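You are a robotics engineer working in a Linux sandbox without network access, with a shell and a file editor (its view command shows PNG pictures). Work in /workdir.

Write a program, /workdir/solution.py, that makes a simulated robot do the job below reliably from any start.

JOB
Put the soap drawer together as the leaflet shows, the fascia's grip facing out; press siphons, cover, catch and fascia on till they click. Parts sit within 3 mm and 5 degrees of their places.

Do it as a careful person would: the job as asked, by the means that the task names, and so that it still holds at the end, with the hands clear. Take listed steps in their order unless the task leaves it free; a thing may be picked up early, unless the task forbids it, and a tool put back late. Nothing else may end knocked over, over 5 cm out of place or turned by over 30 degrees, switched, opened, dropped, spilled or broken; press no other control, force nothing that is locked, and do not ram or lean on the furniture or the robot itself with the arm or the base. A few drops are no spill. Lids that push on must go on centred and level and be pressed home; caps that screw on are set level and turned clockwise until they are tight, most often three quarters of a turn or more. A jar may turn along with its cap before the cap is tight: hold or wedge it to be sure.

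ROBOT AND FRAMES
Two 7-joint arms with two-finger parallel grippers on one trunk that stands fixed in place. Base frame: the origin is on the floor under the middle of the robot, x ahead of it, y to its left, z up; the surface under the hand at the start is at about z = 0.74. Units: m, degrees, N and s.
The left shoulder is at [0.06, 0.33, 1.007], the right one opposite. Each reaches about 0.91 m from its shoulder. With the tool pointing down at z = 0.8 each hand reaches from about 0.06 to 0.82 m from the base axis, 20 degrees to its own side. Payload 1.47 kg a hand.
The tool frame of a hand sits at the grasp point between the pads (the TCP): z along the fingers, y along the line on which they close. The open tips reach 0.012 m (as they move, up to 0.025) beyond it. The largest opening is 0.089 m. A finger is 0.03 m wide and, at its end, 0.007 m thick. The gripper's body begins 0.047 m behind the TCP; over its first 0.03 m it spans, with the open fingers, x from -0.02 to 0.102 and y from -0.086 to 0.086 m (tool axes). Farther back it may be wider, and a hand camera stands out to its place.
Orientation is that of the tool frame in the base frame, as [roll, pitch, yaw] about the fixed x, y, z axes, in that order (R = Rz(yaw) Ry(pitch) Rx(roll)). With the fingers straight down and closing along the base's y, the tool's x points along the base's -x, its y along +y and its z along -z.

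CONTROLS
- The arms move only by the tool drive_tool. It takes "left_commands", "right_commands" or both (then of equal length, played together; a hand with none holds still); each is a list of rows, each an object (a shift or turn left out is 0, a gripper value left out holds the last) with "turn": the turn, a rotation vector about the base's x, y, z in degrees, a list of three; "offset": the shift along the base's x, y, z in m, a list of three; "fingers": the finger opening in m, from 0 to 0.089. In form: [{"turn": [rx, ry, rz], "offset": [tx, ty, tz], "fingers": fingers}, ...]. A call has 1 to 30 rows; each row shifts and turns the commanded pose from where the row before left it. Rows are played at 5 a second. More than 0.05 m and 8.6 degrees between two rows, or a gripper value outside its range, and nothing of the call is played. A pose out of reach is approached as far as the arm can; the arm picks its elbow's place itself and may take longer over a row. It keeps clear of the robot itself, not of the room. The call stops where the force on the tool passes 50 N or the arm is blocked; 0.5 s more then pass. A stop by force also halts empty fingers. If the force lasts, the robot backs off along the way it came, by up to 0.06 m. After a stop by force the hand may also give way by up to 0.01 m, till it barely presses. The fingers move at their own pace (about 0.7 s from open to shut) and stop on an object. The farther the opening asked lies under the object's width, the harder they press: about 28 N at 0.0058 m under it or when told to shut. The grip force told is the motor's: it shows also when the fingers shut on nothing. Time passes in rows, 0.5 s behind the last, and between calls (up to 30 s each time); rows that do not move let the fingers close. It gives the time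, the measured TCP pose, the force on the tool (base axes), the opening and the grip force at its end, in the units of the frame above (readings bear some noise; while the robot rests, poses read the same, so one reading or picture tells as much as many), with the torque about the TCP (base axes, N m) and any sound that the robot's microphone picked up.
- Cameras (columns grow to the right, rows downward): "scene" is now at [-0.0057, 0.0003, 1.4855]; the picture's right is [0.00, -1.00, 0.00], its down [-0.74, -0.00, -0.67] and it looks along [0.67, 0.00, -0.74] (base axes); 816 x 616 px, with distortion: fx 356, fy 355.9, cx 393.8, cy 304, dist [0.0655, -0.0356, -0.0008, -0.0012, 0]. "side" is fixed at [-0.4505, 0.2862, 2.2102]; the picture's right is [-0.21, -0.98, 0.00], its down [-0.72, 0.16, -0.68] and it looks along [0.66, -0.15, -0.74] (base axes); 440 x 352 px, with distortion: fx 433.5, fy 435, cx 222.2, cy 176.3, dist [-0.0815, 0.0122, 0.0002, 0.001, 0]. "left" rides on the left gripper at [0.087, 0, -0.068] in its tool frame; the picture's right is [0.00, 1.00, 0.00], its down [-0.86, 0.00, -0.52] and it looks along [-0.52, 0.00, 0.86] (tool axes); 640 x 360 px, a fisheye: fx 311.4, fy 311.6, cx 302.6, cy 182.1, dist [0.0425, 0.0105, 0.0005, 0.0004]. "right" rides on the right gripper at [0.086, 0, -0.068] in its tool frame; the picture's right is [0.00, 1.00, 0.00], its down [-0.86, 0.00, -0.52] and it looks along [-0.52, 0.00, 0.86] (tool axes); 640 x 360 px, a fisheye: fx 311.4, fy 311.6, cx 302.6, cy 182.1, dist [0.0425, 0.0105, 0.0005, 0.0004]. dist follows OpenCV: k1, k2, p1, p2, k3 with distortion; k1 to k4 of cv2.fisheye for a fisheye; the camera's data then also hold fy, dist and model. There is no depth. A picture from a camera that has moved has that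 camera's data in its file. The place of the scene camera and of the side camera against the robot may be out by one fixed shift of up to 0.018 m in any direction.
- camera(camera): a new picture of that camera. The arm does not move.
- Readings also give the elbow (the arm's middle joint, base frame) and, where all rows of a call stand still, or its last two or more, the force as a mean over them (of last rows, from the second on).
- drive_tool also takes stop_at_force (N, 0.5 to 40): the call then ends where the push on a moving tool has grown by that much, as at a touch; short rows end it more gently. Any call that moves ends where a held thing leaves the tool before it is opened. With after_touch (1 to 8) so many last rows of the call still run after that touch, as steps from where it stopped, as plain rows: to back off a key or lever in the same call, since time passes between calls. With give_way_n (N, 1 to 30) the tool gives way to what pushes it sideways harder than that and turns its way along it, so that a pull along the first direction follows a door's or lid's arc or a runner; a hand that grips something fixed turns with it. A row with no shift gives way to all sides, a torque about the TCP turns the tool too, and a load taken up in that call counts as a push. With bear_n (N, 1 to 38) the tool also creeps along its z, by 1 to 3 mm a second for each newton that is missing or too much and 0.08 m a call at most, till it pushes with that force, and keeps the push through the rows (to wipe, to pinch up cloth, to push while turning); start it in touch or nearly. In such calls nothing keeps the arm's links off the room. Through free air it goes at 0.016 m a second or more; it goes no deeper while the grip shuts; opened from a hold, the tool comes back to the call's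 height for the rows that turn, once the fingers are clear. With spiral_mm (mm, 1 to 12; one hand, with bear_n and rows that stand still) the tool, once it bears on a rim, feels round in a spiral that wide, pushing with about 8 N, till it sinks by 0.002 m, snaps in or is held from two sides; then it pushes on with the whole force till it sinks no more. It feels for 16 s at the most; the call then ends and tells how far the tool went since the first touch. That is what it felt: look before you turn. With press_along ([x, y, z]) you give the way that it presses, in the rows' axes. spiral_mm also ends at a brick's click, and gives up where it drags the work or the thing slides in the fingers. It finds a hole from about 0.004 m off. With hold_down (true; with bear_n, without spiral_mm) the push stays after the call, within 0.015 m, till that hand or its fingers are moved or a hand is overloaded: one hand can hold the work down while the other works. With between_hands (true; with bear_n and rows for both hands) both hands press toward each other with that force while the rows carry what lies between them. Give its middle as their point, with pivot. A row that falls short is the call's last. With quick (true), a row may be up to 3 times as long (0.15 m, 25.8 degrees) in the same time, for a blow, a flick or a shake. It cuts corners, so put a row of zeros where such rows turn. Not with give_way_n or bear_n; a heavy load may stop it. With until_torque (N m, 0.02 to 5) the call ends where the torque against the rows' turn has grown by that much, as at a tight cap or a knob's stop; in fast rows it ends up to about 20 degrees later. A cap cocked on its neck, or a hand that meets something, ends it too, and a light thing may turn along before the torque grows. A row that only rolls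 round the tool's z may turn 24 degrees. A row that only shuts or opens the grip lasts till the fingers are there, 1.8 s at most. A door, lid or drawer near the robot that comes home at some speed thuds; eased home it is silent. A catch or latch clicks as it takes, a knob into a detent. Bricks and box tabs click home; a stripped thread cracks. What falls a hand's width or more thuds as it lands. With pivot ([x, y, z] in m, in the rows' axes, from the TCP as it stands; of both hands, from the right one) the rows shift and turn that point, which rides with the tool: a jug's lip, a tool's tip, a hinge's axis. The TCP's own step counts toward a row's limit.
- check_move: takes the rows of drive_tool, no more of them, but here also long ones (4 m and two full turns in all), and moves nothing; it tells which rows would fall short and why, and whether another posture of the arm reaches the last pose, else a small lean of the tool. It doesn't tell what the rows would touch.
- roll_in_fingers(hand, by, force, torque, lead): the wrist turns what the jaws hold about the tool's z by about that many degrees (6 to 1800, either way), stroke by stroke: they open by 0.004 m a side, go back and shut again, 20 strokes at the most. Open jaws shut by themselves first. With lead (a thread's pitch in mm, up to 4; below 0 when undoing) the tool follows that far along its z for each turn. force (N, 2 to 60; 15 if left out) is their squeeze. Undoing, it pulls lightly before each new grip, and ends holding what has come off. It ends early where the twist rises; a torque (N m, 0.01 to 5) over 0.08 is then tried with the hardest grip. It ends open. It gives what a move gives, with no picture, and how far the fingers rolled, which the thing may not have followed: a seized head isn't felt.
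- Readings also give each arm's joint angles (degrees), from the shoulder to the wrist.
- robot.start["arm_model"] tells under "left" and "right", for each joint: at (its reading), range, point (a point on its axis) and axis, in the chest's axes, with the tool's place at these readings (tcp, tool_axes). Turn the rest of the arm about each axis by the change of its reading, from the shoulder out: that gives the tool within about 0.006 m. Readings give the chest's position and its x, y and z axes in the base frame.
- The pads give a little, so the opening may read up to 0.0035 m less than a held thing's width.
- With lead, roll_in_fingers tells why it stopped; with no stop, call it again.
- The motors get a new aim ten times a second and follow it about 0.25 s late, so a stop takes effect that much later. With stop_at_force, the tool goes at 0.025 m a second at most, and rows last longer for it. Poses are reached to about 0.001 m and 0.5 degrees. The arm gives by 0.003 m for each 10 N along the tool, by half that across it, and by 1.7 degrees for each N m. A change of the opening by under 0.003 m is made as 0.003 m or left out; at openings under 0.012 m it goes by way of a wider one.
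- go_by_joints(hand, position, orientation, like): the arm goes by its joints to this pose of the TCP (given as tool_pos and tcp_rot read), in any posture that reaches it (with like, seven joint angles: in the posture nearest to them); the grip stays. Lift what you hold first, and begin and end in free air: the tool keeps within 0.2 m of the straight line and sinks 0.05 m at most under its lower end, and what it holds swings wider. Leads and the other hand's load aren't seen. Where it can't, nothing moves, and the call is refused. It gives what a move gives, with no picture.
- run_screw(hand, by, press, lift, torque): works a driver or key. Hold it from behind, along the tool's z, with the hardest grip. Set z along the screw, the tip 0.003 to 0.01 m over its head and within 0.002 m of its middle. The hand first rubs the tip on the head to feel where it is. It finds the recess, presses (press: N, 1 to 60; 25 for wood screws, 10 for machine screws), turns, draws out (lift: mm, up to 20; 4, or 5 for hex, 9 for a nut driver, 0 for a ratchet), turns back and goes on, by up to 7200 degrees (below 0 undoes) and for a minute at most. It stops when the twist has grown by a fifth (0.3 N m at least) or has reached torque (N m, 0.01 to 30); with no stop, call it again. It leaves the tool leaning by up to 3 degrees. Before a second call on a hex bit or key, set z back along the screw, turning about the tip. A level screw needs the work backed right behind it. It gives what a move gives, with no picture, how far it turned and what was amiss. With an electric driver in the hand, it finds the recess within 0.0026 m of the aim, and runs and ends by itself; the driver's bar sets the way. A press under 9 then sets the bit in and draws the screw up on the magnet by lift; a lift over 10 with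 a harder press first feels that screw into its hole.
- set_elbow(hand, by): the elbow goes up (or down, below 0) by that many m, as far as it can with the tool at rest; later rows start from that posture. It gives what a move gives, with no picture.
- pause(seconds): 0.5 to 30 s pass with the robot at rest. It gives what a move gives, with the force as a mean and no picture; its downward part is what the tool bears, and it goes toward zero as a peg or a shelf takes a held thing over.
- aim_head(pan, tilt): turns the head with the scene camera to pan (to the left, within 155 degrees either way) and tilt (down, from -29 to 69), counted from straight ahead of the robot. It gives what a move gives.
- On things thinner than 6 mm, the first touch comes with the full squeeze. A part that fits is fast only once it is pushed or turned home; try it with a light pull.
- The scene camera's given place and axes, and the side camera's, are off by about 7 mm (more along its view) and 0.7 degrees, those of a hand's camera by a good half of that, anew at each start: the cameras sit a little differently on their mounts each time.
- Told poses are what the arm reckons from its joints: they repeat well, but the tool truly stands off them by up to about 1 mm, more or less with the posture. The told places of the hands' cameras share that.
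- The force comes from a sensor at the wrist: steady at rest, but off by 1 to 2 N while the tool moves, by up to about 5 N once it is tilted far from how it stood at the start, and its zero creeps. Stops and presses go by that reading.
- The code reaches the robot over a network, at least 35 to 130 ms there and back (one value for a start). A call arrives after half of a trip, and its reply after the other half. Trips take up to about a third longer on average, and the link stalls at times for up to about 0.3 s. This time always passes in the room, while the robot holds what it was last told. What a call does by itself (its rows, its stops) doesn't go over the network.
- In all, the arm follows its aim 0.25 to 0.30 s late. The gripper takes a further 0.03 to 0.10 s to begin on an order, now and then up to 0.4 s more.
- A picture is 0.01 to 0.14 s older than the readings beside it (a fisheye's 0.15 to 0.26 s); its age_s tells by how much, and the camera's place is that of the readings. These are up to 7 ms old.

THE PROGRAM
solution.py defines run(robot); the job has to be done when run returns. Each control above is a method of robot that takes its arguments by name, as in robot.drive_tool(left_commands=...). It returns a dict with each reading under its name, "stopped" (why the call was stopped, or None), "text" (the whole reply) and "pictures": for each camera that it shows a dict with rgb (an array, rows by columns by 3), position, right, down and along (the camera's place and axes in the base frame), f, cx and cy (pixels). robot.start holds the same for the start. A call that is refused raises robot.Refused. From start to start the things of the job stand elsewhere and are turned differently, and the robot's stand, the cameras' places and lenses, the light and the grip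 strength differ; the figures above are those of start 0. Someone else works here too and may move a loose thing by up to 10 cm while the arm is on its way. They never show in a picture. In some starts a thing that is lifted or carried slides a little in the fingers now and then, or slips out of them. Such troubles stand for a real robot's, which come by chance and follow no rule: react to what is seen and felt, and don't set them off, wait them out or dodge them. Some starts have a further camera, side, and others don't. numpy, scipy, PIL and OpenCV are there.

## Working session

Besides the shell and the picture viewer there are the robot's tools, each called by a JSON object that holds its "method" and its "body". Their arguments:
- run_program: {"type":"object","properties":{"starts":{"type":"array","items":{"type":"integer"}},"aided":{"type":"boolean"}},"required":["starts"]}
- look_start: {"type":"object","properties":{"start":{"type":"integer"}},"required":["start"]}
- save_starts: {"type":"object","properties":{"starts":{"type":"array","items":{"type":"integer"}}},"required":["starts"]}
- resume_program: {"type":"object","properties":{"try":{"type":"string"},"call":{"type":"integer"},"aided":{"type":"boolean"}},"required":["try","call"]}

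Start 0 reads:
clock: 0.0
left_tool_pos: [0.3438, 0.6124, 1.0779]
left_tcp_rot: [-180.0, 0.0, -179.9]
left_wrist_force: [0.0, 0.0, 0.0]
left_ft_torque: [0.0, 0.0, 0.0]
left_width: 0.0888
left_grip_force: 0.0
left_joint angles: [-54.0, -15.3, 7.8, 114.5, 2.1, 80.7, 133.3]
left_elbow: [0.0499, 0.3041, 1.303]
right_tool_pos: [0.4137, -0.2071, 1.0416]
right_tcp_rot: [179.8, 0.0, -179.7]
right_wrist_force: [0.0, 0.0, 0.0]
right_ft_torque: [0.0, 0.0, 0.0]
right_width: 0.0888
right_grip_force: 0.1
right_joint angles: [80.0, -33.6, -47.4, 123.8, -24.2, 81.2, -138.5]
right_elbow: [0.075, -0.4671, 1.2709]
chest position: [0.0, 0.0002, 1.007]
chest axes: [[1.0, 0.0004, 0.0], [-0.0004, 1.0, 0.0], [0.0, 0.0, 1.0]]
head pan, tilt: [0.1, 48.0]
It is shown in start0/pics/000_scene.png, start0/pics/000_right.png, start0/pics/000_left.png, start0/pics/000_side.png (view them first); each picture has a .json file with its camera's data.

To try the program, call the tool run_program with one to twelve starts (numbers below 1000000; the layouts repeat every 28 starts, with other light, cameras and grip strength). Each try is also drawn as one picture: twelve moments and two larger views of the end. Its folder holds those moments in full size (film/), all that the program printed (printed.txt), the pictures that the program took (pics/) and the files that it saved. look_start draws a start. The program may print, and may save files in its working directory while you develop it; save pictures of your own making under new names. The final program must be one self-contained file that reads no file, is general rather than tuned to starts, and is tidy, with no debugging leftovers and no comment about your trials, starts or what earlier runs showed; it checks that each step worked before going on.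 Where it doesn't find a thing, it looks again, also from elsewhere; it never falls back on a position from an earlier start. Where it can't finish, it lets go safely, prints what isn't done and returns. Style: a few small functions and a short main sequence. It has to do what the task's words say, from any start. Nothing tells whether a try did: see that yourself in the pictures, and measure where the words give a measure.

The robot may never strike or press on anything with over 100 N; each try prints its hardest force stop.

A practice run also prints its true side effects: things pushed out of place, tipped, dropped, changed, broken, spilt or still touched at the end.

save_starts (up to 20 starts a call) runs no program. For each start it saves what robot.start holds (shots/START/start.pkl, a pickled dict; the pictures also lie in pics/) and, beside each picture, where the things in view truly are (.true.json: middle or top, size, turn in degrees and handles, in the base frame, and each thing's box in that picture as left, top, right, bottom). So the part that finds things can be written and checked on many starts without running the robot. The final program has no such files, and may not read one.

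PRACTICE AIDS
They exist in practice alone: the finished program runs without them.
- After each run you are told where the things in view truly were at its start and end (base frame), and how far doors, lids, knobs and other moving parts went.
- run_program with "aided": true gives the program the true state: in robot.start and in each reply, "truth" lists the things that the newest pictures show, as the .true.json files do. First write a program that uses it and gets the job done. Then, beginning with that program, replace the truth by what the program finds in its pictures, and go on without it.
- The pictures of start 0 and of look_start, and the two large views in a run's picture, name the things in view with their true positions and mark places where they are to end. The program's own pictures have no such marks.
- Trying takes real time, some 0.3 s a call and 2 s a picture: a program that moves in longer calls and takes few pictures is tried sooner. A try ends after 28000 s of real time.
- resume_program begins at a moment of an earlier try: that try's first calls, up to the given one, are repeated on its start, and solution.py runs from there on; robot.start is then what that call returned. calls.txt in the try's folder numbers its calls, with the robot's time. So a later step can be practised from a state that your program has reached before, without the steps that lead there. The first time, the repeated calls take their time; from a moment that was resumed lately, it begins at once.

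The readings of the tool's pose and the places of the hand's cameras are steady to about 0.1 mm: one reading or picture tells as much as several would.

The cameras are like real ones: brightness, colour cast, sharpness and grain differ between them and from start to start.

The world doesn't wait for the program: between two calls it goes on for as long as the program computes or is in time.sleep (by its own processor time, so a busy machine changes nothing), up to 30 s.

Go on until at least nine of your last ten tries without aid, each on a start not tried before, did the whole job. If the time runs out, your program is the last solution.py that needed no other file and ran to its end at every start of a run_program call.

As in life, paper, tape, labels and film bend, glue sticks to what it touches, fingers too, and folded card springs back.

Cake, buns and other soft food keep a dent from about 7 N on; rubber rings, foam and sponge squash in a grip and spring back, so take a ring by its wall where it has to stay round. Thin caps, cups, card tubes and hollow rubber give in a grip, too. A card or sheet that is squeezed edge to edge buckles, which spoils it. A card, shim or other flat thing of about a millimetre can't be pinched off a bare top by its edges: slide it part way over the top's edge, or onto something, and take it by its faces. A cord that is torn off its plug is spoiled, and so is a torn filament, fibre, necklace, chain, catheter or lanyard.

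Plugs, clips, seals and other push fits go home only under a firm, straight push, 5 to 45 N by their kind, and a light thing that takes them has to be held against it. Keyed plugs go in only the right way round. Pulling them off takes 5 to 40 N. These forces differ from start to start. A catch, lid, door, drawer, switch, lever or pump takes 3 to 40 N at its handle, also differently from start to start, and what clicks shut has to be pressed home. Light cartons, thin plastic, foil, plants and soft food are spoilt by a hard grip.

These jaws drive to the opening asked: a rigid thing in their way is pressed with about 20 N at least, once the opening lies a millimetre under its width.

```bash
cd /workdir; ls -laR . | head -60; cat start0/pics/*.json; nproc; free -g; python3 -c "import cv2,scipy,numpy;print(cv2.__version__,scipy.__version__,numpy.__version__)"
```

```text
.:
total 16
drwxr-xr-x  4 agent agent 4096 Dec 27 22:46 .
drwxr-xr-x 22 root  root  4096 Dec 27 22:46 ..
drwxr-xr-x  2 agent agent 4096 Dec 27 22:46 pics
drwxr-xr-x  3 agent agent 4096 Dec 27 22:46 start0

./pics:
total 8
drwxr-xr-x 2 agent agent 4096 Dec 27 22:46 .
drwxr-xr-x 4 agent agent 4096 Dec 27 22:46 ..

./start0:
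total 12
drwxr-xr-x 3 agent agent 4096 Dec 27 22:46 .
drwxr-xr-x 4 agent agent 4096 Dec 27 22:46 ..
drwxr-xr-x 2 agent agent 4096 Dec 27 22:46 pics

./start0/pics:
total 1464
drwxr-xr-x 2 agent agent   4096 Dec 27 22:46 .
drwxr-xr-x 3 agent agent   4096 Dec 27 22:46 ..
-rw-r--r-- 1 agent agent    268 Jan  1  1970 000_left.json
-rw-r--r-- 1 agent agent 343567 Jan  1  1970 000_left.png
-rw-r--r-- 1 agent agent    269 Jan  1  1970 000_right.json
-rw-r--r-- 1 agent agent 311343 Jan  1  1970 000_right.png
-rw-r--r-- 1 agent agent    276 Jan  1  1970 000_scene.json
-rw-r--r-- 1 agent agent 606945 Jan  1  1970 000_scene.png
-rw-r--r-- 1 agent agent    276 Jan  1  1970 000_side.json
-rw-r--r-- 1 agent agent 202187 Jan  1  1970 000_side.png
{"position": [0.2577, 0.6121, 1.1449], "right": [-0.0012, 1.0, -0.0], "down": [0.8561, 0.0011, 0.5167], "along": [0.5167, 0.0006, -0.8561], "f": 311.4, "cx": 302.6, "cy": 182.1, "fy": 311.6, "dist": [0.0425, 0.0105, 0.0005, 0.0004], "model": "fisheye", "age_s": 0.171}{"position": [0.3265, -0.2075, 1.1091], "right": [-0.0042, 1.0, 0.0027], "down": [0.856, 0.0023, 0.5169], "along": [0.5169, 0.0045, -0.856], "f": 311.4, "cx": 302.6, "cy": 182.1, "fy": 311.6, "dist": [0.0425, 0.0105, 0.0005, 0.0004], "model": "fisheye", "age_s": 0.206}{"position": [-0.0057, 0.0003, 1.4855], "right": [0.0028, -1.0, 0.0], "down": [-0.7426, -0.0021, -0.6697], "along": [0.6697, 0.0019, -0.7426], "f": 356.0, "cx": 393.8, "cy": 304.0, "fy": 355.9, "dist": [0.0655, -0.0356, -0.0008, -0.0012, 0], "model": "radial", "age_s": 0.052}{"position": [-0.4505, 0.2862, 2.2102], "right": [-0.2148, -0.9767, 0.0], "down": [-0.7183, 0.158, -0.6776], "along": [0.6618, -0.1455, -0.7355], "f": 433.5, "cx": 222.2, "cy": 176.3, "fy": 435.0, "dist": [-0.0815, 0.0122, 0.0002, 0.001, 0], "model":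 "radial", "age_s": 0.053}2
               total        used        free      shared  buff/cache   available
Mem:               3           0           3           0           0           3
Swap:              0           0           0
4.12.0 1.16.1 2.3.5
```

View /workdir/start0/pics/000_scene.png

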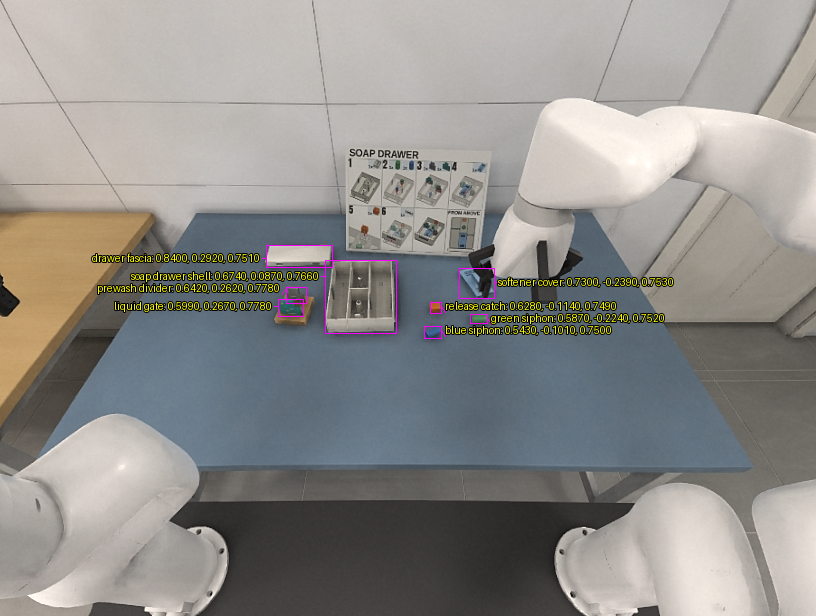

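View /workdir/start0/pics/000_right.png

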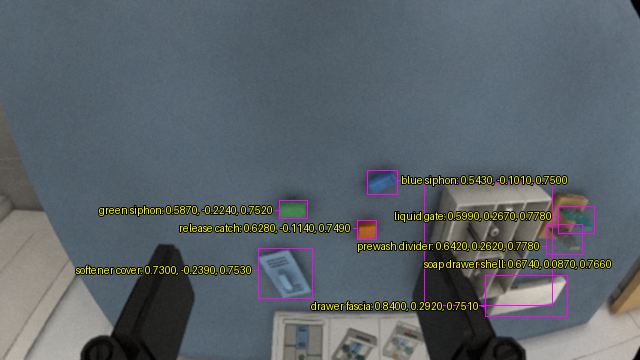

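View /workdir/start0/pics/000_left.png

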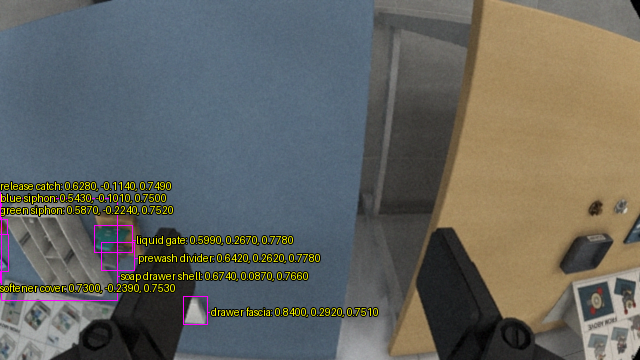

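View /workdir/start0/pics/000_side.png

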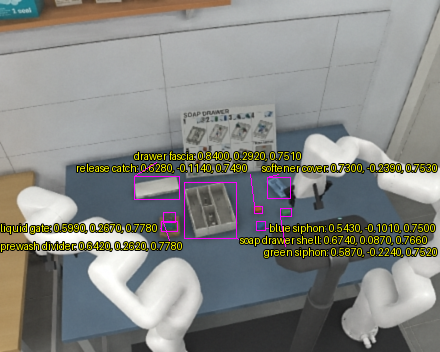

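{"method": "save_starts", "body": {"starts": [0,1,2,3,4,5,6,7,8,9,10,11,12,13]}}

```text
shots/0: start.pkl, pics/000_scene.true.json, pics/000_right.true.json, pics/000_left.true.json, pics/000_side.true.json
shots/1: start.pkl, pics/000_scene.true.json, pics/000_right.true.json, pics/000_left.true.json, pics/000_side.true.json
shots/2: start.pkl, pics/000_scene.true.json, pics/000_right.true.json, pics/000_left.true.json, pics/000_side.true.json
shots/3: start.pkl, pics/000_scene.true.json, pics/000_right.true.json, pics/000_left.true.json, pics/000_side.true.json
shots/4: start.pkl, pics/000_scene.true.json, pics/000_right.true.json, pics/000_left.true.json, pics/000_side.true.json
shots/5: start.pkl, pics/000_scene.true.json, pics/000_right.true.json, pics/000_left.true.json, pics/000_side.true.json
shots/6: start.pkl, pics/000_scene.true.json, pics/000_right.true.json, pics/000_left.true.json, pics/000_side.true.json
shots/7: start.pkl, pics/000_scene.true.json, pics/000_right.true.json, pics/000_left.true.json, pics/000_side.true.json
shots/8: start.pkl, pics/000_scene.true.json, pics/000_right.true.json, pics/000_left.true.json, pics/000_side.true.json
shots/9: start.pkl, pics/000_scene.true.json, pics/000_right.true.json, pics/000_left.true.json
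shots/10: start.pkl, pics/000_scene.true.json, pics/000_right.true.json, pics/000_left.true.json
shots/11: start.pkl, pics/000_scene.true.json, pics/000_right.true.json, pics/000_left.true.json, pics/000_side.true.json
shots/12: start.pkl, pics/000_scene.true.json, pics/000_right.true.json, pics/000_left.true.json
shots/13: start.pkl, pics/000_scene.true.json, pics/000_right.true.json, pics/000_left.true.json, pics/000_side.true.json
```

```bash
cd /workdir; ls -R shots | head -40; cat shots/0/pics/*scene*.true.json
```

```text
shots:
0
1
10
11
12
13
2
3
4
5
6
7
8
9

shots/0:
pics
start.pkl

shots/0/pics:
000_left.json
000_left.png
000_left.true.json
000_right.json
000_right.png
000_right.true.json
000_scene.json
000_scene.png
000_scene.true.json
000_side.json
000_side.png
000_side.true.json

shots/1:
pics
start.pkl

shots/1/pics:
000_left.json
{"time_s": 0.0, "things": [{"name": "soap drawer shell", "centre": [0.674, 0.087, 0.766], "size": [0.178, 0.244, 0.052], "yaw": 92.0, "tilt": 0, "foot_top_z": [0.74, 0.792], "box": [325, 260, 396, 333]}, {"name": "liquid gate", "centre": [0.599, 0.267, 0.778], "size": [0.059, 0.007, 0.068], "yaw": -97.0, "tilt": 0, "foot_top_z": [0.744, 0.812], "box": [278, 299, 303, 316]}, {"name": "prewash divider", "centre": [0.642, 0.262, 0.778], "size": [0.047, 0.007, 0.068], "yaw": -97.0, "tilt": 0, "foot_top_z": [0.744, 0.812], "box": [286, 287, 306, 303]}, {"name": "blue siphon", "centre": [0.543, -0.101, 0.75], "size": [0.02, 0.02, 0.037], "yaw": 121.0, "tilt": 90, "foot_top_z": [0.74, 0.76], "box": [424, 326, 441, 338]}, {"name": "green siphon", "centre": [0.587, -0.224, 0.752], "size": [0.024, 0.024, 0.037], "yaw": 93.0, "tilt": 90, "foot_top_z": [0.74, 0.764], "box": [470, 314, 487, 323]}, {"name": "softener cover", "centre": [0.73,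 -0.239, 0.753], "size": [0.055, 0.111, 0.026], "yaw": -70.0, "tilt": 0, "foot_top_z": [0.74, 0.766], "box": [459, 268, 494, 298]}, {"name": "release catch", "centre": [0.628, -0.114, 0.749], "size": [0.024, 0.018, 0.026], "yaw": -177.0, "tilt": 90, "foot_top_z": [0.74, 0.758], "box": [430, 302, 441, 313]}, {"name": "drawer fascia", "centre": [0.84, 0.292, 0.751], "size": [0.19, 0.025, 0.072], "yaw": 91.0, "tilt": 87, "foot_top_z": [0.737, 0.766], "box": [266, 245, 332, 267]}]}
```

{"method": "save_starts", "body": {"starts": [14,15,16,17,18,19,20,21,22,23,24,25,26,27]}}

```text
shots/14: start.pkl, pics/000_scene.true.json, pics/000_right.true.json, pics/000_left.true.json
shots/15: start.pkl, pics/000_scene.true.json, pics/000_right.true.json, pics/000_left.true.json, pics/000_side.true.json
shots/16: start.pkl, pics/000_scene.true.json, pics/000_right.true.json, pics/000_left.true.json, pics/000_side.true.json
shots/17: start.pkl, pics/000_scene.true.json, pics/000_right.true.json, pics/000_left.true.json, pics/000_side.true.json
shots/18: start.pkl, pics/000_scene.true.json, pics/000_right.true.json, pics/000_left.true.json
shots/19: start.pkl, pics/000_scene.true.json, pics/000_right.true.json, pics/000_left.true.json, pics/000_side.true.json
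shots/20: start.pkl, pics/000_scene.true.json, pics/000_right.true.json, pics/000_left.true.json
shots/21: start.pkl, pics/000_scene.true.json, pics/000_right.true.json, pics/000_left.true.json, pics/000_side.true.json
shots/22: start.pkl, pics/000_scene.true.json, pics/000_right.true.json, pics/000_left.true.json
shots/23: start.pkl, pics/000_scene.true.json, pics/000_right.true.json, pics/000_left.true.json, pics/000_side.true.json
shots/24: start.pkl, pics/000_scene.true.json, pics/000_right.true.json, pics/000_left.true.json, pics/000_side.true.json
shots/25: start.pkl, pics/000_scene.true.json, pics/000_right.true.json, pics/000_left.true.json
shots/26: start.pkl, pics/000_scene.true.json, pics/000_right.true.json, pics/000_left.true.json, pics/000_side.true.json
shots/27: start.pkl, pics/000_scene.true.json, pics/000_right.true.json, pics/000_left.true.json
```

```bash
cd /workdir; cat > /tmp/a.py <<'E'
import pickle,json,numpy as np,cv2
s=pickle.load(open('shots/0/start.pkl','rb'))
for k,v in s.items():
    if k=='pictures':
        for kk,vv in v.items(): print(kk,{a:(b.shape if hasattr(b,'shape') and b.ndim>1 else b) for a,b in vv.items()})
    else: print(k,repr(v))
E
python3 /tmp/a.py
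```

```text
stopped None
text 'clock: 0.0\nleft_tool_pos: [0.3438, 0.6124, 1.0779]\nleft_tcp_rot: [-180.0, 0.0, -179.9]\nleft_wrist_force: [0.0, 0.0, 0.0]\nleft_ft_torque: [0.0, 0.0, 0.0]\nleft_width: 0.0888\nleft_grip_force: 0.0\nleft_joint angles: [-54.0, -15.3, 7.8, 114.5, 2.1, 80.7, 133.3]\nleft_elbow: [0.0499, 0.3041, 1.303]\nright_tool_pos: [0.4137, -0.2071, 1.0416]\nright_tcp_rot: [179.8, 0.0, -179.7]\nright_wrist_force: [0.0, 0.0, 0.0]\nright_ft_torque: [0.0, 0.0, 0.0]\nright_width: 0.0888\nright_grip_force: 0.1\nright_joint angles: [80.0, -33.6, -47.4, 123.8, -24.2, 81.2, -138.5]\nright_elbow: [0.075, -0.4671, 1.2709]\nchest position: [0.0, 0.0002, 1.007]\nchest axes: [[1.0, 0.0004, 0.0], [-0.0004, 1.0, 0.0], [0.0, 0.0, 1.0]]\nhead pan, tilt: [0.1, 48.0]'
clock 0.0
left_tool_pos [0.3438, 0.6124, 1.0779]
left_tcp_rot [-180.0, 0.0, -179.9]
left_wrist_force [0.0, 0.0, 0.0]
left_ft_torque [0.0, 0.0, 0.0]
left_width 0.0888
left_grip_force 0.0
left_joint angles [-54.0, -15.3, 7.8, 114.5, 2.1, 80.7, 133.3]
left_elbow [0.0499, 0.3041, 1.303]
right_tool_pos [0.4137, -0.2071, 1.0416]
right_tcp_rot [179.8, 0.0, -179.7]
right_wrist_force [0.0, 0.0, 0.0]
right_ft_torque [0.0, 0.0, 0.0]
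right_width 0.0888
right_grip_force 0.1
right_joint angles [80.0, -33.6, -47.4, 123.8, -24.2, 81.2, -138.5]
right_elbow [0.075, -0.4671, 1.2709]
chest position [0.0, 0.0002, 1.007]
chest axes [[1.0, 0.0004, 0.0], [-0.0004, 1.0, 0.0], [0.0, 0.0, 1.0]]
head pan, tilt [0.1, 48.0]
scene {'position': array([-5.7000e-03,  3.0000e-04,  1.4855e+00]), 'right': array([ 0.0028, -1.    ,  0.    ]), 'down': array([-0.7426, -0.0021, -0.6697]), 'along': array([ 0.6697,  0.0019, -0.7426]), 'f': 356.0, 'cx': 393.8, 'cy': 304.0, 'fy': 355.9, 'dist': array([ 0.0655, -0.0356, -0.0008, -0.0012,  0.    ]), 'model': 'radial', 'age_s': 0.052, 'rgb': (616, 816, 3)}
right {'position': array([ 0.3265, -0.2075,  1.1091]), 'right': array([-0.0042,  1.    ,  0.0027]), 'down': array([0.856 , 0.0023, 0.5169]), 'along': array([ 0.5169,  0.0045, -0.856 ]), 'f': 311.4, 'cx': 302.6, 'cy': 182.1, 'fy': 311.6, 'dist': array([0.0425, 0.0105, 0.0005, 0.0004]), 'model': 'fisheye', 'age_s': 0.206, 'rgb': (360, 640, 3)}
left {'position': array([0.2577, 0.6121, 1.1449]), 'right': array([-0.0012,  1.    , -0.    ]), 'down': array([0.8561, 0.0011, 0.5167]), 'along': array([ 5.167e-01,  6.000e-04, -8.561e-01]), 'f': 311.4, 'cx': 302.6, 'cy': 182.1, 'fy': 311.6, 'dist': array([0.0425, 0.0105, 0.0005, 0.0004]), 'model': 'fisheye', 'age_s': 0.171, 'rgb': (360, 640, 3)}
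side {'position': array([-0.4505,  0.2862,  2.2102]), 'right': array([-0.2148, -0.9767,  0.    ]), 'down': array([-0.7183,  0.158 , -0.6776]), 'along': array([ 0.6618, -0.1455, -0.7355]), 'f': 433.5, 'cx': 222.2, 'cy': 176.3, 'fy': 435.0, 'dist': array([-0.0815,  0.0122,  0.0002,  0.001 ,  0.    ]), 'model': 'radial', 'age_s': 0.053, 'rgb': (352, 440, 3)}
arm_model {'left': {'at': [-53.97, -15.34, 7.85, 114.47, 2.08, 80.75, 133.33], 'range': [[-175.0, 175.0], [-116.0, 118.0], [-175.0, 175.0], [-3.0, 181.0], [-175.0, 175.0], [-95.0, 178.0], [-175.0, 175.0]], 'point': [[0.06, 0.33, 0.0], [0.06, 0.33, 0.0], [0.0144, 0.2673, 0.2826], [0.0497, 0.3037, 0.2963], [0.292, 0.557, 0.3176], [0.292, 0.557, 0.3176], [0.3441, 0.6123, 0.2206]], 'axis': [[0.0, 0.0, -1.0], [-0.8087, 0.5882, 0.0], [0.1556, 0.2139, -0.9644], [-0.7237, 0.6892, 0.0361], [-0.6764, -0.7187, 0.161], [-0.7282, 0.6854, 0.0003], [0.0004, -0.0001, 1.0]], 'slides': [False, False, False, False, False, False, False], 'tcp': [0.344, 0.6123, 0.0708], 'tool_axes': [[-1.0, -0.0011, 0.0004], [-0.0011, 1.0, 0.0001], [-0.0004, 0.0001, -1.0]]}, 'right': {'at': [80.04, -33.59, -47.44, 123.78, -24.22, 81.16, -138.48], 'range': [[-175.0, 175.0], [-116.0, 118.0], [-175.0, 175.0], [-3.0, 181.0], [-175.0, 175.0], [-95.0, 178.0], [-175.0, 175.0]], 'point': [[0.06, -0.33, 0.0], [0.06, -0.33, 0.0], [0.032, -0.4896, 0.2441], [0.0752, -0.4672, 0.2637], [0.3569, -0.2584, 0.2814], [0.3569, -0.2584, 0.2814], [0.4136, -0.2075, 0.1845]], 'axis': [[0.0, 0.0, 1.0], [-0.9849, 0.173, 0.0], [-0.0957, -0.5448, 0.8331], [-0.56, 0.7214, 0.4074], [0.7372, 0.6583, -0.1522], [-0.6658, 0.7461, 0.0022], [-0.0004, 0.0027, -1.0]], 'slides': [False, False, False, False, False, False, False], 'tcp': [0.4136, -0.2071, 0.0347], 'tool_axes': [[-1.0, -0.004, 0.0003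], [-0.004, 1.0, 0.0027], [-0.0004, 0.0027, -1.0]]}}
```

```bash
cd /workdir; cat > /tmp/a.py <<'E'
import pickle,json,numpy as np,cv2,glob
ims=[]
for i in range(28):
    s=pickle.load(open(f'shots/{i}/start.pkl','rb'))
    T={}
    for f in glob.glob(f'shots/{i}/pics/*.true.json'):
        for t in json.load(open(f))['things']: T[t['name']]=t
    print('==',i,s['left_tool_pos'],s['left_tcp_rot'],s['right_tool_pos'],s['right_tcp_rot'],s['head pan, tilt'],s['chest position'])
    for n,t in T.items(): print('   %-18s'%n,t['centre'],t['size'],t['yaw'],t['tilt'],t['foot_top_z'],{k:v for k,v in t.items() if k not in('name','centre','size','yaw','tilt','foot_top_z','box')} or '')
    ims.append(cv2.cvtColor(s['pictures']['scene']['rgb'],cv2.COLOR_RGB2BGR))
for k in range(0,28,4):
    cv2.imwrite(f'/tmp/m{k//4}.png',np.vstack([np.hstack(ims[k:k+2]),np.hstack(ims[k+2:k+4])]))
E
python3 /tmp/a.py
```

```text
== 0 [0.3438, 0.6124, 1.0779] [-180.0, 0.0, -179.9] [0.4137, -0.2071, 1.0416] [179.8, 0.0, -179.7] [0.1, 48.0] [0.0, 0.0002, 1.007]
   soap drawer shell  [0.674, 0.087, 0.766] [0.178, 0.244, 0.052] 92.0 0 [0.74, 0.792] 
   liquid gate        [0.599, 0.267, 0.778] [0.059, 0.007, 0.068] -97.0 0 [0.744, 0.812] 
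   prewash divider    [0.642, 0.262, 0.778] [0.047, 0.007, 0.068] -97.0 0 [0.744, 0.812] 
   blue siphon        [0.543, -0.101, 0.75] [0.02, 0.02, 0.037] 121.0 90 [0.74, 0.76] 
   green siphon       [0.587, -0.224, 0.752] [0.024, 0.024, 0.037] 93.0 90 [0.74, 0.764] 
   softener cover     [0.73, -0.239, 0.753] [0.055, 0.111, 0.026] -70.0 0 [0.74, 0.766] 
   release catch      [0.628, -0.114, 0.749] [0.024, 0.018, 0.026] -177.0 90 [0.74, 0.758] 
   drawer fascia      [0.84, 0.292, 0.751] [0.19, 0.025, 0.072] 91.0 87 [0.737, 0.766] 
== 1 [0.4507, 0.2565, 1.0963] [-180.0, 0.1, -180.0] [0.4367, -0.1542, 1.0662] [180.0, 0.1, -180.0] [6.8, 50.9] [0.0002, 0.0002, 1.0069]
   soap drawer shell  [0.695, 0.05, 0.766] [0.178, 0.244, 0.052] -150.0 0 [0.74, 0.792] 
   liquid gate        [0.542, 0.285, 0.778] [0.059, 0.007, 0.068] -60.0 0 [0.744, 0.812] 
   prewash divider    [0.58, 0.307, 0.778] [0.047, 0.007, 0.068] -60.0 0 [0.744, 0.812] 
   blue siphon        [0.72, 0.388, 0.75] [0.02, 0.02, 0.037] -27.0 90 [0.74, 0.76] 
   green siphon       [0.694, -0.229, 0.752] [0.024, 0.024, 0.037] 177.0 90 [0.74, 0.764] 
   softener cover     [0.574, -0.219, 0.753] [0.055, 0.111, 0.026] -118.0 0 [0.74, 0.766] 
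   release catch      [0.477, 0.043, 0.749] [0.024, 0.018, 0.026] 16.0 90 [0.74, 0.758] 
   drawer fascia      [0.908, 0.33, 0.751] [0.19, 0.025, 0.072] -21.0 87 [0.737, 0.766] 
   slotted block      [0.561, 0.296, 0.749] [0.09, 0.08, 0.018] 30.0 0 [0.74, 0.758] 
== 2 [0.4399, 0.1424, 1.042] [180.0, -0.1, -180.0] [0.3876, -0.2527, 1.0653] [-180.0, 0.0, 180.0] [10.3, 50.8] [0.0002, 0.0003, 1.0067]
   soap drawer shell  [0.648, -0.031, 0.766] [0.178, 0.244, 0.052] -86.0 0 [0.74, 0.792] 
   liquid gate        [0.656, 0.279, 0.778] [0.059, 0.007, 0.068] -99.0 0 [0.744, 0.812] 
   prewash divider    [0.699, 0.272, 0.778] [0.047, 0.007, 0.068] -99.0 0 [0.744, 0.812] 
   blue siphon        [0.447, 0.137, 0.75] [0.02, 0.02, 0.037] 97.0 90 [0.74, 0.76] 
   green siphon       [0.609, -0.234, 0.752] [0.024, 0.024, 0.037] 138.0 90 [0.74, 0.764] 
   softener cover     [0.402, 0.04, 0.753] [0.055, 0.111, 0.026] 37.0 0 [0.74, 0.766] 
   release catch      [0.52, -0.226, 0.749] [0.024, 0.018, 0.026] -70.0 90 [0.74, 0.758] 
   drawer fascia      [0.639, 0.151, 0.751] [0.19, 0.025, 0.072] -164.0 87 [0.737, 0.766] 
   slotted block      [0.677, 0.275, 0.749] [0.09, 0.08, 0.018] -9.0 0 [0.74, 0.758] 
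== 3 [0.4265, 0.1799, 1.0798] [179.8, 0.0, 179.9] [0.4163, -0.2016, 1.0415] [-179.9, 0.0, -180.0] [-1.3, 54.0] [0.0001, 0.0002, 1.007]
   soap drawer shell  [0.516, 0.068, 0.766] [0.178, 0.244, 0.052] 66.0 0 [0.74, 0.792] 
   liquid gate        [0.592, 0.283, 0.778] [0.059, 0.007, 0.068] -109.0 0 [0.744, 0.812] 
   prewash divider    [0.633, 0.269, 0.778] [0.047, 0.007, 0.068] -109.0 0 [0.744, 0.812] 
   blue siphon        [0.643, 0.397, 0.75] [0.02, 0.02, 0.037] 125.0 90 [0.74, 0.76] 
   green siphon       [0.453, -0.18, 0.752] [0.024, 0.024, 0.037] -118.0 90 [0.74, 0.764] 
   softener cover     [0.622, -0.172, 0.753] [0.055, 0.111, 0.026] -69.0 0 [0.74, 0.766] 
   release catch      [0.586, -0.332, 0.749] [0.024, 0.018, 0.026] -27.0 90 [0.74, 0.758] 
   drawer fascia      [0.817, 0.316, 0.751] [0.19, 0.025, 0.072] -40.0 87 [0.737, 0.766] 
   slotted block      [0.612, 0.276, 0.749] [0.09, 0.08, 0.018] -19.0 0 [0.74, 0.758] 
== 4 [0.3652, 0.1412, 1.0792] [180.0, 0.0, 180.0] [0.4083, -0.2179, 1.0975] [-180.0, 0.0, -179.9] [0.4, 52.4] [0.0, -0.0001, 1.0072]
   soap drawer shell  [0.519, -0.038, 0.766] [0.178, 0.244, 0.052] 152.0 0 [0.74, 0.792] 
   liquid gate        [0.578, 0.24, 0.778] [0.059, 0.007, 0.068] -111.0 0 [0.744, 0.812] 
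   prewash divider    [0.619, 0.225, 0.778] [0.047, 0.007, 0.068] -111.0 0 [0.744, 0.812] 
   blue siphon        [0.736, 0.251, 0.75] [0.02, 0.02, 0.037] -22.0 90 [0.74, 0.76] 
   green siphon       [0.492, -0.23, 0.752] [0.024, 0.024, 0.037] 98.0 90 [0.74, 0.764] 
   softener cover     [0.726, -0.109, 0.753] [0.055, 0.111, 0.026] -147.0 0 [0.74, 0.766] 
   release catch      [0.708, -0.243, 0.749] [0.024, 0.018, 0.026] 91.0 90 [0.74, 0.758] 
   drawer fascia      [0.768, 0.074, 0.751] [0.19, 0.025, 0.072] 67.0 87 [0.737, 0.766] 
   slotted block      [0.599, 0.232, 0.749] [0.09, 0.08, 0.018] -21.0 0 [0.74, 0.758] 
== 5 [0.379, 0.0987, 1.0926] [-180.0, 0.0, -180.0] [0.4161, -0.2036, 1.0661] [-180.0, 0.0, 180.0] [3.6, 52.1] [-0.0001, -0.0001, 1.0071]
   soap drawer shell  [0.56, -0.001, 0.766] [0.178, 0.244, 0.052] 107.0 0 [0.74, 0.792] 
   liquid gate        [0.65, 0.356, 0.778] [0.059, 0.007, 0.068] -102.0 0 [0.744, 0.812] 
   prewash divider    [0.693, 0.348, 0.778] [0.047, 0.007, 0.068] -102.0 0 [0.744, 0.812] 
   blue siphon        [0.603, 0.235, 0.75] [0.02, 0.02, 0.037] -152.0 90 [0.74, 0.76] 
   green siphon       [0.677, -0.313, 0.752] [0.024, 0.024, 0.037] 65.0 90 [0.74, 0.764] 
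   softener cover     [0.539, -0.249, 0.753] [0.055, 0.111, 0.026] -132.0 0 [0.74, 0.766] 
   release catch      [0.683, -0.188, 0.749] [0.024, 0.018, 0.026] 19.0 90 [0.74, 0.758] 
   drawer fascia      [0.815, 0.237, 0.751] [0.19, 0.025, 0.072] 31.0 87 [0.737, 0.766] 
== 6 [0.4531, 0.0957, 1.0277] [-180.0, 0.1, 180.0] [0.4048, -0.2247, 1.0845] [-179.9, 0.0, -180.0] [-8.8, 51.6] [-0.0001, -0.0, 1.0069]
   soap drawer shell  [0.628, -0.041, 0.766] [0.178, 0.244, 0.052] -96.0 0 [0.74, 0.792] 
   liquid gate        [0.598, 0.123, 0.778] [0.059, 0.007, 0.068] -66.0 0 [0.744, 0.812] 
   prewash divider    [0.638, 0.141, 0.778] [0.047, 0.007, 0.068] -66.0 0 [0.744, 0.812] 
   blue siphon        [0.412, -0.013, 0.75] [0.02, 0.02, 0.037] 147.0 90 [0.74, 0.76] 
   green siphon       [0.469, -0.217, 0.752] [0.024, 0.024, 0.037] -75.0 90 [0.74, 0.764] 
   softener cover     [0.733, -0.24, 0.753] [0.055, 0.111, 0.026] 134.0 0 [0.74, 0.766] 
   release catch      [0.551, -0.291, 0.749] [0.024, 0.018, 0.026] -161.0 90 [0.74, 0.758] 
   drawer fascia      [0.857, 0.238, 0.751] [0.19, 0.025, 0.072] 137.0 87 [0.737, 0.766] 
   slotted block      [0.618, 0.132, 0.749] [0.09, 0.08, 0.018] 24.0 0 [0.74, 0.758] 
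== 7 [0.4281, 0.176, 1.0369] [-180.0, 0.0, 180.0] [0.4386, -0.1461, 1.0182] [180.0, 0.0, -179.7] [-2.3, 55.4] [0.0001, 0.0, 1.0072]
   soap drawer shell  [0.426, -0.032, 0.766] [0.178, 0.244, 0.052] -110.0 0 [0.74, 0.792] 
   liquid gate        [0.589, 0.259, 0.778] [0.059, 0.007, 0.068] -77.0 0 [0.744, 0.812] 
   prewash divider    [0.632, 0.269, 0.778] [0.047, 0.007, 0.068] -77.0 0 [0.744, 0.812] 
   blue siphon        [0.673, 0.07, 0.75] [0.02, 0.02, 0.037] 164.0 90 [0.74, 0.76] 
   green siphon       [0.66, -0.095, 0.752] [0.024, 0.024, 0.037] -28.0 90 [0.74, 0.764] 
   softener cover     [0.476, -0.298, 0.753] [0.055, 0.111, 0.026] -80.0 0 [0.74, 0.766] 
   release catch      [0.655, -0.011, 0.749] [0.024, 0.018, 0.026] 175.0 90 [0.74, 0.758] 
   drawer fascia      [0.808, 0.194, 0.751] [0.19, 0.025, 0.072] -87.0 87 [0.737, 0.766] 
   slotted block      [0.611, 0.264, 0.749] [0.09, 0.08, 0.018] 13.0 0 [0.74, 0.758] 
== 8 [0.4052, 0.223, 1.0928] [180.0, 0.0, 179.9] [0.4372, -0.1521, 1.0661] [-180.0, 0.1, 180.0] [2.7, 52.9] [0.0, -0.0001, 1.0069]
   soap drawer shell  [0.696, 0.08, 0.766] [0.178, 0.244, 0.052] 93.0 0 [0.74, 0.792] 
   liquid gate        [0.729, 0.244, 0.778] [0.059, 0.007, 0.068] -85.0 0 [0.744, 0.812] 
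   prewash divider    [0.773, 0.248, 0.778] [0.047, 0.007, 0.068] -85.0 0 [0.744, 0.812] 
   blue siphon        [0.613, 0.289, 0.75] [0.02, 0.02, 0.037] 145.0 90 [0.74, 0.76] 
   green siphon       [0.572, -0.214, 0.752] [0.024, 0.024, 0.037] 152.0 90 [0.74, 0.764] 
   softener cover     [0.738, -0.108, 0.753] [0.055, 0.111, 0.026] -55.0 0 [0.74, 0.766] 
   release catch      [0.521, -0.016, 0.749] [0.024, 0.018, 0.026] -7.0 90 [0.74, 0.758] 
   drawer fascia      [0.441, 0.207, 0.751] [0.19, 0.025, 0.072] -25.0 87 [0.737, 0.766] 
== 9 [0.4627, 0.3098, 1.036] [-180.0, 0.0, -179.9] [0.3698, -0.1294, 1.0824] [180.0, 0.0, -180.0] [5.8, 51.8] [0.0001, 0.0001, 1.0071]
   soap drawer shell  [0.565, 0.086, 0.766] [0.178, 0.244, 0.052] -89.0 0 [0.74, 0.792] 
   liquid gate        [0.644, 0.422, 0.778] [0.059, 0.007, 0.068] -101.0 0 [0.744, 0.812] 
   prewash divider    [0.687, 0.413, 0.778] [0.047, 0.007, 0.068] -101.0 0 [0.744, 0.812] 
   blue siphon        [0.597, 0.289, 0.75] [0.02, 0.02, 0.037] -123.0 90 [0.74, 0.76] 
   green siphon       [0.65, -0.083, 0.752] [0.024, 0.024, 0.037] 176.0 90 [0.74, 0.764] 
   softener cover     [0.537, -0.113, 0.753] [0.055, 0.111, 0.026] 24.0 0 [0.74, 0.766] 
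   release catch      [0.441, -0.179, 0.749] [0.024, 0.018, 0.026] -73.0 90 [0.74, 0.758] 
   drawer fascia      [0.759, 0.169, 0.751] [0.19, 0.025, 0.072] 80.0 87 [0.737, 0.766] 
   slotted block      [0.665, 0.417, 0.749] [0.09, 0.08, 0.018] -11.0 0 [0.74, 0.758] Traceback (most recent call last):
  File "/tmp/a.py", line 8, in <module>
    print('==',i,s['left_tool_pos'],s['left_tcp_rot'],s['right_tool_pos'],s['right_tcp_rot'],s['head pan, tilt'],s['chest position'])
                                                                                             ~^^^^^^^^^^^^^^^^^^
KeyError: 'head pan, tilt'
```

```bash
cd /workdir; cat > /tmp/a.py <<'E'
import pickle,json,numpy as np,cv2,glob
ims=[]
for i in range(28):
    s=pickle.load(open(f'shots/{i}/start.pkl','rb'))
    T={}
    for f in glob.glob(f'shots/{i}/pics/*.true.json'):
        for t in json.load(open(f))['things']: T[t['name']]=t
    if i>=10:
        print('==',i,s['left_tool_pos'],s['right_tool_pos'],s.get('head pan, tilt'),s['pictures']['scene']['position'], end=' ')
        print(' | '.join('%s %.2f %.2f %d %d'%(n.split()[-1] if 'siphon' not in n else n[:4],*t['centre'][:2],t['yaw'],t['tilt']) for n,t in T.items() if 'divider' not in n and 'block' not in n), set(t['foot_top_z'][0] for t in T.values()))
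    if i==10: print([k for k in s], s['text'])
    ims.append(cv2.cvtColor(s['pictures']['scene']['rgb'],cv2.COLOR_RGB2BGR))
for k in range(0,28,4):
    cv2.imwrite(f'/tmp/m{k//4}.png',np.vstack([np.hstack(ims[k:k+2]),np.hstack(ims[k+2:k+4])]))
E
python3 /tmp/a.py
```

```text
== 10 [0.3934, 0.2443, 1.0909] [0.4241, -0.1851, 1.0346] None [-0.6388  0.5735  2.2436] shell 0.45 0.10 63 0 | gate 0.68 0.28 -103 0 | blue 0.87 0.29 160 90 | gree 0.55 -0.08 137 90 | cover 0.66 -0.30 7 0 | catch 0.46 -0.20 177 90 | fascia 0.47 0.40 33 87 {0.74, 0.744, 0.737}
['stopped', 'text', 'clock', 'left_tool_pos', 'left_tcp_rot', 'left_wrist_force', 'left_ft_torque', 'left_width', 'left_grip_force', 'left_joint angles', 'left_elbow', 'right_tool_pos', 'right_tcp_rot', 'right_wrist_force', 'right_ft_torque', 'right_width', 'right_grip_force', 'right_joint angles', 'right_elbow', 'chest position', 'chest axes', 'pictures', 'arm_model'] clock: 0.0
left_tool_pos: [0.3934, 0.2443, 1.0909]
left_tcp_rot: [180.0, 0.0, -180.0]
left_wrist_force: [0.0, 0.0, 0.0]
left_ft_torque: [0.0, 0.0, 0.0]
left_width: 0.0888
left_grip_force: 0.1
left_joint angles: [35.1, -27.0, -15.6, 121.2, -7.1, 84.9, -158.2]
left_elbow: [-0.0038, 0.3921, 1.291]
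right_tool_pos: [0.4241, -0.1851, 1.0346]
right_tcp_rot: [-180.0, 0.0, 180.0]
right_wrist_force: [0.0, 0.0, 0.0]
right_ft_torque: [0.0, 0.0, 0.0]
right_width: 0.0888
right_grip_force: 0.0
right_joint angles: [81.4, -28.0, -48.8, 122.2, -21.2, 78.0, -139.3]
right_elbow: [0.0828, -0.442, 1.2821]
chest position: [0.0, 0.0002, 1.0069]
chest axes: [[1.0, 0.0004, 0.0], [-0.0004, 1.0, 0.0], [0.0, 0.0, 1.0]]
== 11 [0.3877, 0.0559, 1.0651] [0.4814, -0.3857, 0.9966] None [0.1351 1.0846 1.7421] shell 0.51 -0.06 2 0 | gate 0.53 0.14 -75 0 | blue 0.59 0.30 61 90 | gree 0.65 -0.45 -104 90 | cover 0.71 -0.09 -107 0 | catch 0.53 -0.32 156 90 | fascia 0.81 0.19 50 87 {0.74, 0.744, 0.737}
== 12 [0.3745, 0.5786, 1.0701] [0.4433, -0.2863, 1.006] [1.8, 59.0] [-0.0207  0.0026  1.4684] shell 0.45 -0.00 96 0 | gate 0.61 0.25 -119 0 | blue 0.92 0.19 -162 90 | gree 0.35 -0.25 104 90 | cover 0.68 -0.05 -137 0 | catch 0.62 -0.18 58 90 | fascia 0.73 0.29 108 87 {0.74, 0.744, 0.737}
== 13 [0.4241, 0.1852, 1.0699] [0.4302, -0.1709, 1.0625] [3.3, 51.0] [-0.0096  0.0053  1.4805] shell 0.62 -0.02 179 0 | gate 0.70 0.28 -80 0 | blue 0.78 0.02 -7 90 | gree 0.49 -0.19 13 90 | cover 0.75 -0.28 -34 0 | catch 0.60 -0.21 -102 90 | fascia 0.77 0.19 -156 87 {0.74, 0.744, 0.737}
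== 14 [0.4503, 0.1082, 1.0461] [0.3827, -0.2606, 1.097] [-6.0, 50.4] [-0.0092 -0.0097  1.4814] shell 0.65 -0.06 -150 0 | gate 0.49 0.16 -99 0 | blue 0.46 0.02 -13 90 | gree 0.47 -0.07 -175 90 | cover 0.62 -0.33 -178 0 | catch 0.45 -0.24 -27 90 | fascia 0.82 0.24 -59 87 {0.74, 0.744, 0.737}
== 15 [0.4364, 0.3062, 0.992] [0.4428, -0.1357, 1.0449] [5.3, 41.4] [1.300e-03 9.600e-03 1.497e+00] shell 0.66 0.10 -90 0 | gate 0.57 0.38 -118 0 | blue 0.82 0.06 -48 90 | gree 0.48 0.15 -53 90 | cover 0.67 -0.19 84 0 | catch 0.48 -0.12 165 90 | fascia 0.87 0.44 -66 87 {0.74, 0.744, 0.737}
== 16 [0.4484, 0.116, 1.0105] [0.4328, -0.3135, 1.0507] [-2.2, 50.9] [-0.0095 -0.0036  1.4806] shell 0.56 -0.07 85 0 | gate 0.61 0.25 -51 0 | blue 0.75 0.06 32 90 | gree 0.71 -0.35 -10 90 | cover 0.50 -0.25 66 0 | catch 0.66 -0.28 54 90 | fascia 0.85 0.21 89 87 {0.74, 0.744, 0.737}
== 17 [0.4226, 0.1882, 1.0298] [0.398, -0.2363, 1.0582] [-5.1, 51.2] [-0.01   -0.0082  1.4802] shell 0.61 0.01 64 0 | gate 0.54 0.28 -89 0 | blue 0.65 0.23 12 90 | gree 0.72 -0.25 112 90 | cover 0.49 -0.24 151 0 | catch 0.64 -0.18 52 90 | fascia 0.91 0.24 106 87 {0.74, 0.744, 0.737}
== 18 [0.4776, 0.2352, 1.0043] [0.4265, -0.1805, 1.0214] None [0.0795 0.522  2.2484] shell 0.52 0.02 2 0 | gate 0.69 0.28 -128 0 | blue 0.69 0.15 -25 90 | gree 0.78 0.05 79 90 | cover 0.72 -0.13 -137 0 | catch 0.56 -0.18 -106 90 | fascia 0.56 0.27 86 87 {0.74, 0.744, 0.737}
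== 19 [0.4474, 0.119, 1.0524] [0.4139, -0.2065, 1.0345] None [0.1046 1.0982 1.7289] shell 0.51 -0.05 118 0 | gate 0.59 0.24 -84 0 | blue 0.53 0.16 -172 90 | gree 0.71 -0.14 -48 90 | cover 0.74 -0.04 95 0 | catch 0.53 -0.26 -37 90 | fascia 0.77 0.25 89 87 {0.74, 0.744, 0.737}
== 20 [0.3888, 0.251, 1.0474] [0.438, -0.1489, 0.9979] None [0.0694 0.5055 2.2664] shell 0.62 0.11 -87 0 | gate 0.60 0.41 -75 0 | blue 0.60 0.28 33 90 | gree 0.64 -0.03 85 90 | cover 0.74 -0.08 97 0 | catch 0.70 -0.24 -117 90 | fascia 0.90 0.27 15 87 {0.74, 0.744, 0.737}
== 21 [0.4055, 0.2239, 1.0891] [0.4569, -0.0739, 1.0475] [4.9, 51.7] [-0.0106  0.0078  1.4794] shell 0.55 0.16 90 0 | gate 0.66 0.33 -65 0 | blue 0.56 0.36 113 90 | gree 0.54 -0.08 -146 90 | cover 0.78 0.15 84 0 | catch 0.58 -0.15 60 90 | fascia 0.85 0.32 80 87 {0.74, 0.744, 0.737}
== 22 [0.4166, 0.2019, 1.0707] [0.4221, -0.1904, 1.023] [-5.9, 51.2] [-0.0102 -0.0094  1.4801] shell 0.69 0.01 -116 0 | gate 0.68 0.33 -110 0 | blue 0.53 0.18 143 90 | gree 0.45 0.11 86 90 | cover 0.52 -0.34 40 0 | catch 0.60 -0.21 -37 90 | fascia 0.89 0.26 9 87 {0.74, 0.744, 0.737}
== 23 [0.3636, 0.1463, 1.0946] [0.4759, -0.2444, 0.9896] [1.7, 51.8] [-0.0105  0.0026  1.4792] shell 0.64 0.12 108 0 | gate 0.51 0.32 -77 0 | blue 0.39 0.08 15 90 | gree 0.50 -0.36 59 90 | cover 0.71 -0.27 39 0 | catch 0.42 -0.27 -136 90 | fascia 0.82 0.39 2 87 {0.74, 0.744, 0.737}
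== 24 [0.4802, 0.6292, 1.0119] [0.3999, -0.233, 1.0365] [-5.3, 51.6] [-0.0107 -0.0085  1.4794] shell 0.58 -0.06 103 0 | gate 0.68 0.28 -120 0 | blue 0.69 0.13 76 90 | gree 0.53 -0.28 178 90 | cover 0.42 -0.27 152 0 | catch 0.66 -0.26 -57 90 | fascia 0.90 0.20 -98 87 {0.74, 0.744, 0.737}
== 25 [0.4467, 0.1231, 1.0162] [0.3927, -0.2447, 1.096] [-1.1, 53.2] [-0.0124 -0.0018  1.477 ] shell 0.59 -0.01 -109 0 | gate 0.59 0.26 -117 0 | blue 0.37 0.08 -98 90 | gree 0.48 -0.30 -167 90 | cover 0.66 -0.26 -85 0 | catch 0.66 -0.37 96 90 | fascia 0.90 0.20 49 87 {0.74, 0.744, 0.737}
== 26 [0.3539, 0.6021, 1.0367] [0.4187, -0.1969, 1.0689] [-6.7, 52.4] [-0.012  -0.0105  1.4782] shell 0.59 -0.00 -168 0 | gate 0.63 0.24 -69 0 | blue 0.81 0.12 -120 90 | gree 0.41 -0.03 -22 90 | cover 0.56 -0.32 52 0 | catch 0.57 -0.22 -101 90 | fascia 0.78 0.29 104 87 {0.74, 0.744, 0.737}
== 27 [0.443, 0.1324, 1.0622] [0.4244, -0.1849, 1.012] [4.7, 55.5] [-0.0158  0.0071  1.4735] shell 0.63 -0.00 -85 0 | gate 0.56 0.27 -92 0 | blue 0.59 0.36 147 90 | gree 0.70 -0.22 -174 90 | cover 0.34 -0.08 138 0 | catch 0.68 -0.32 -116 90 | fascia 0.85 0.34 -76 87 {0.74, 0.744, 0.737}
```

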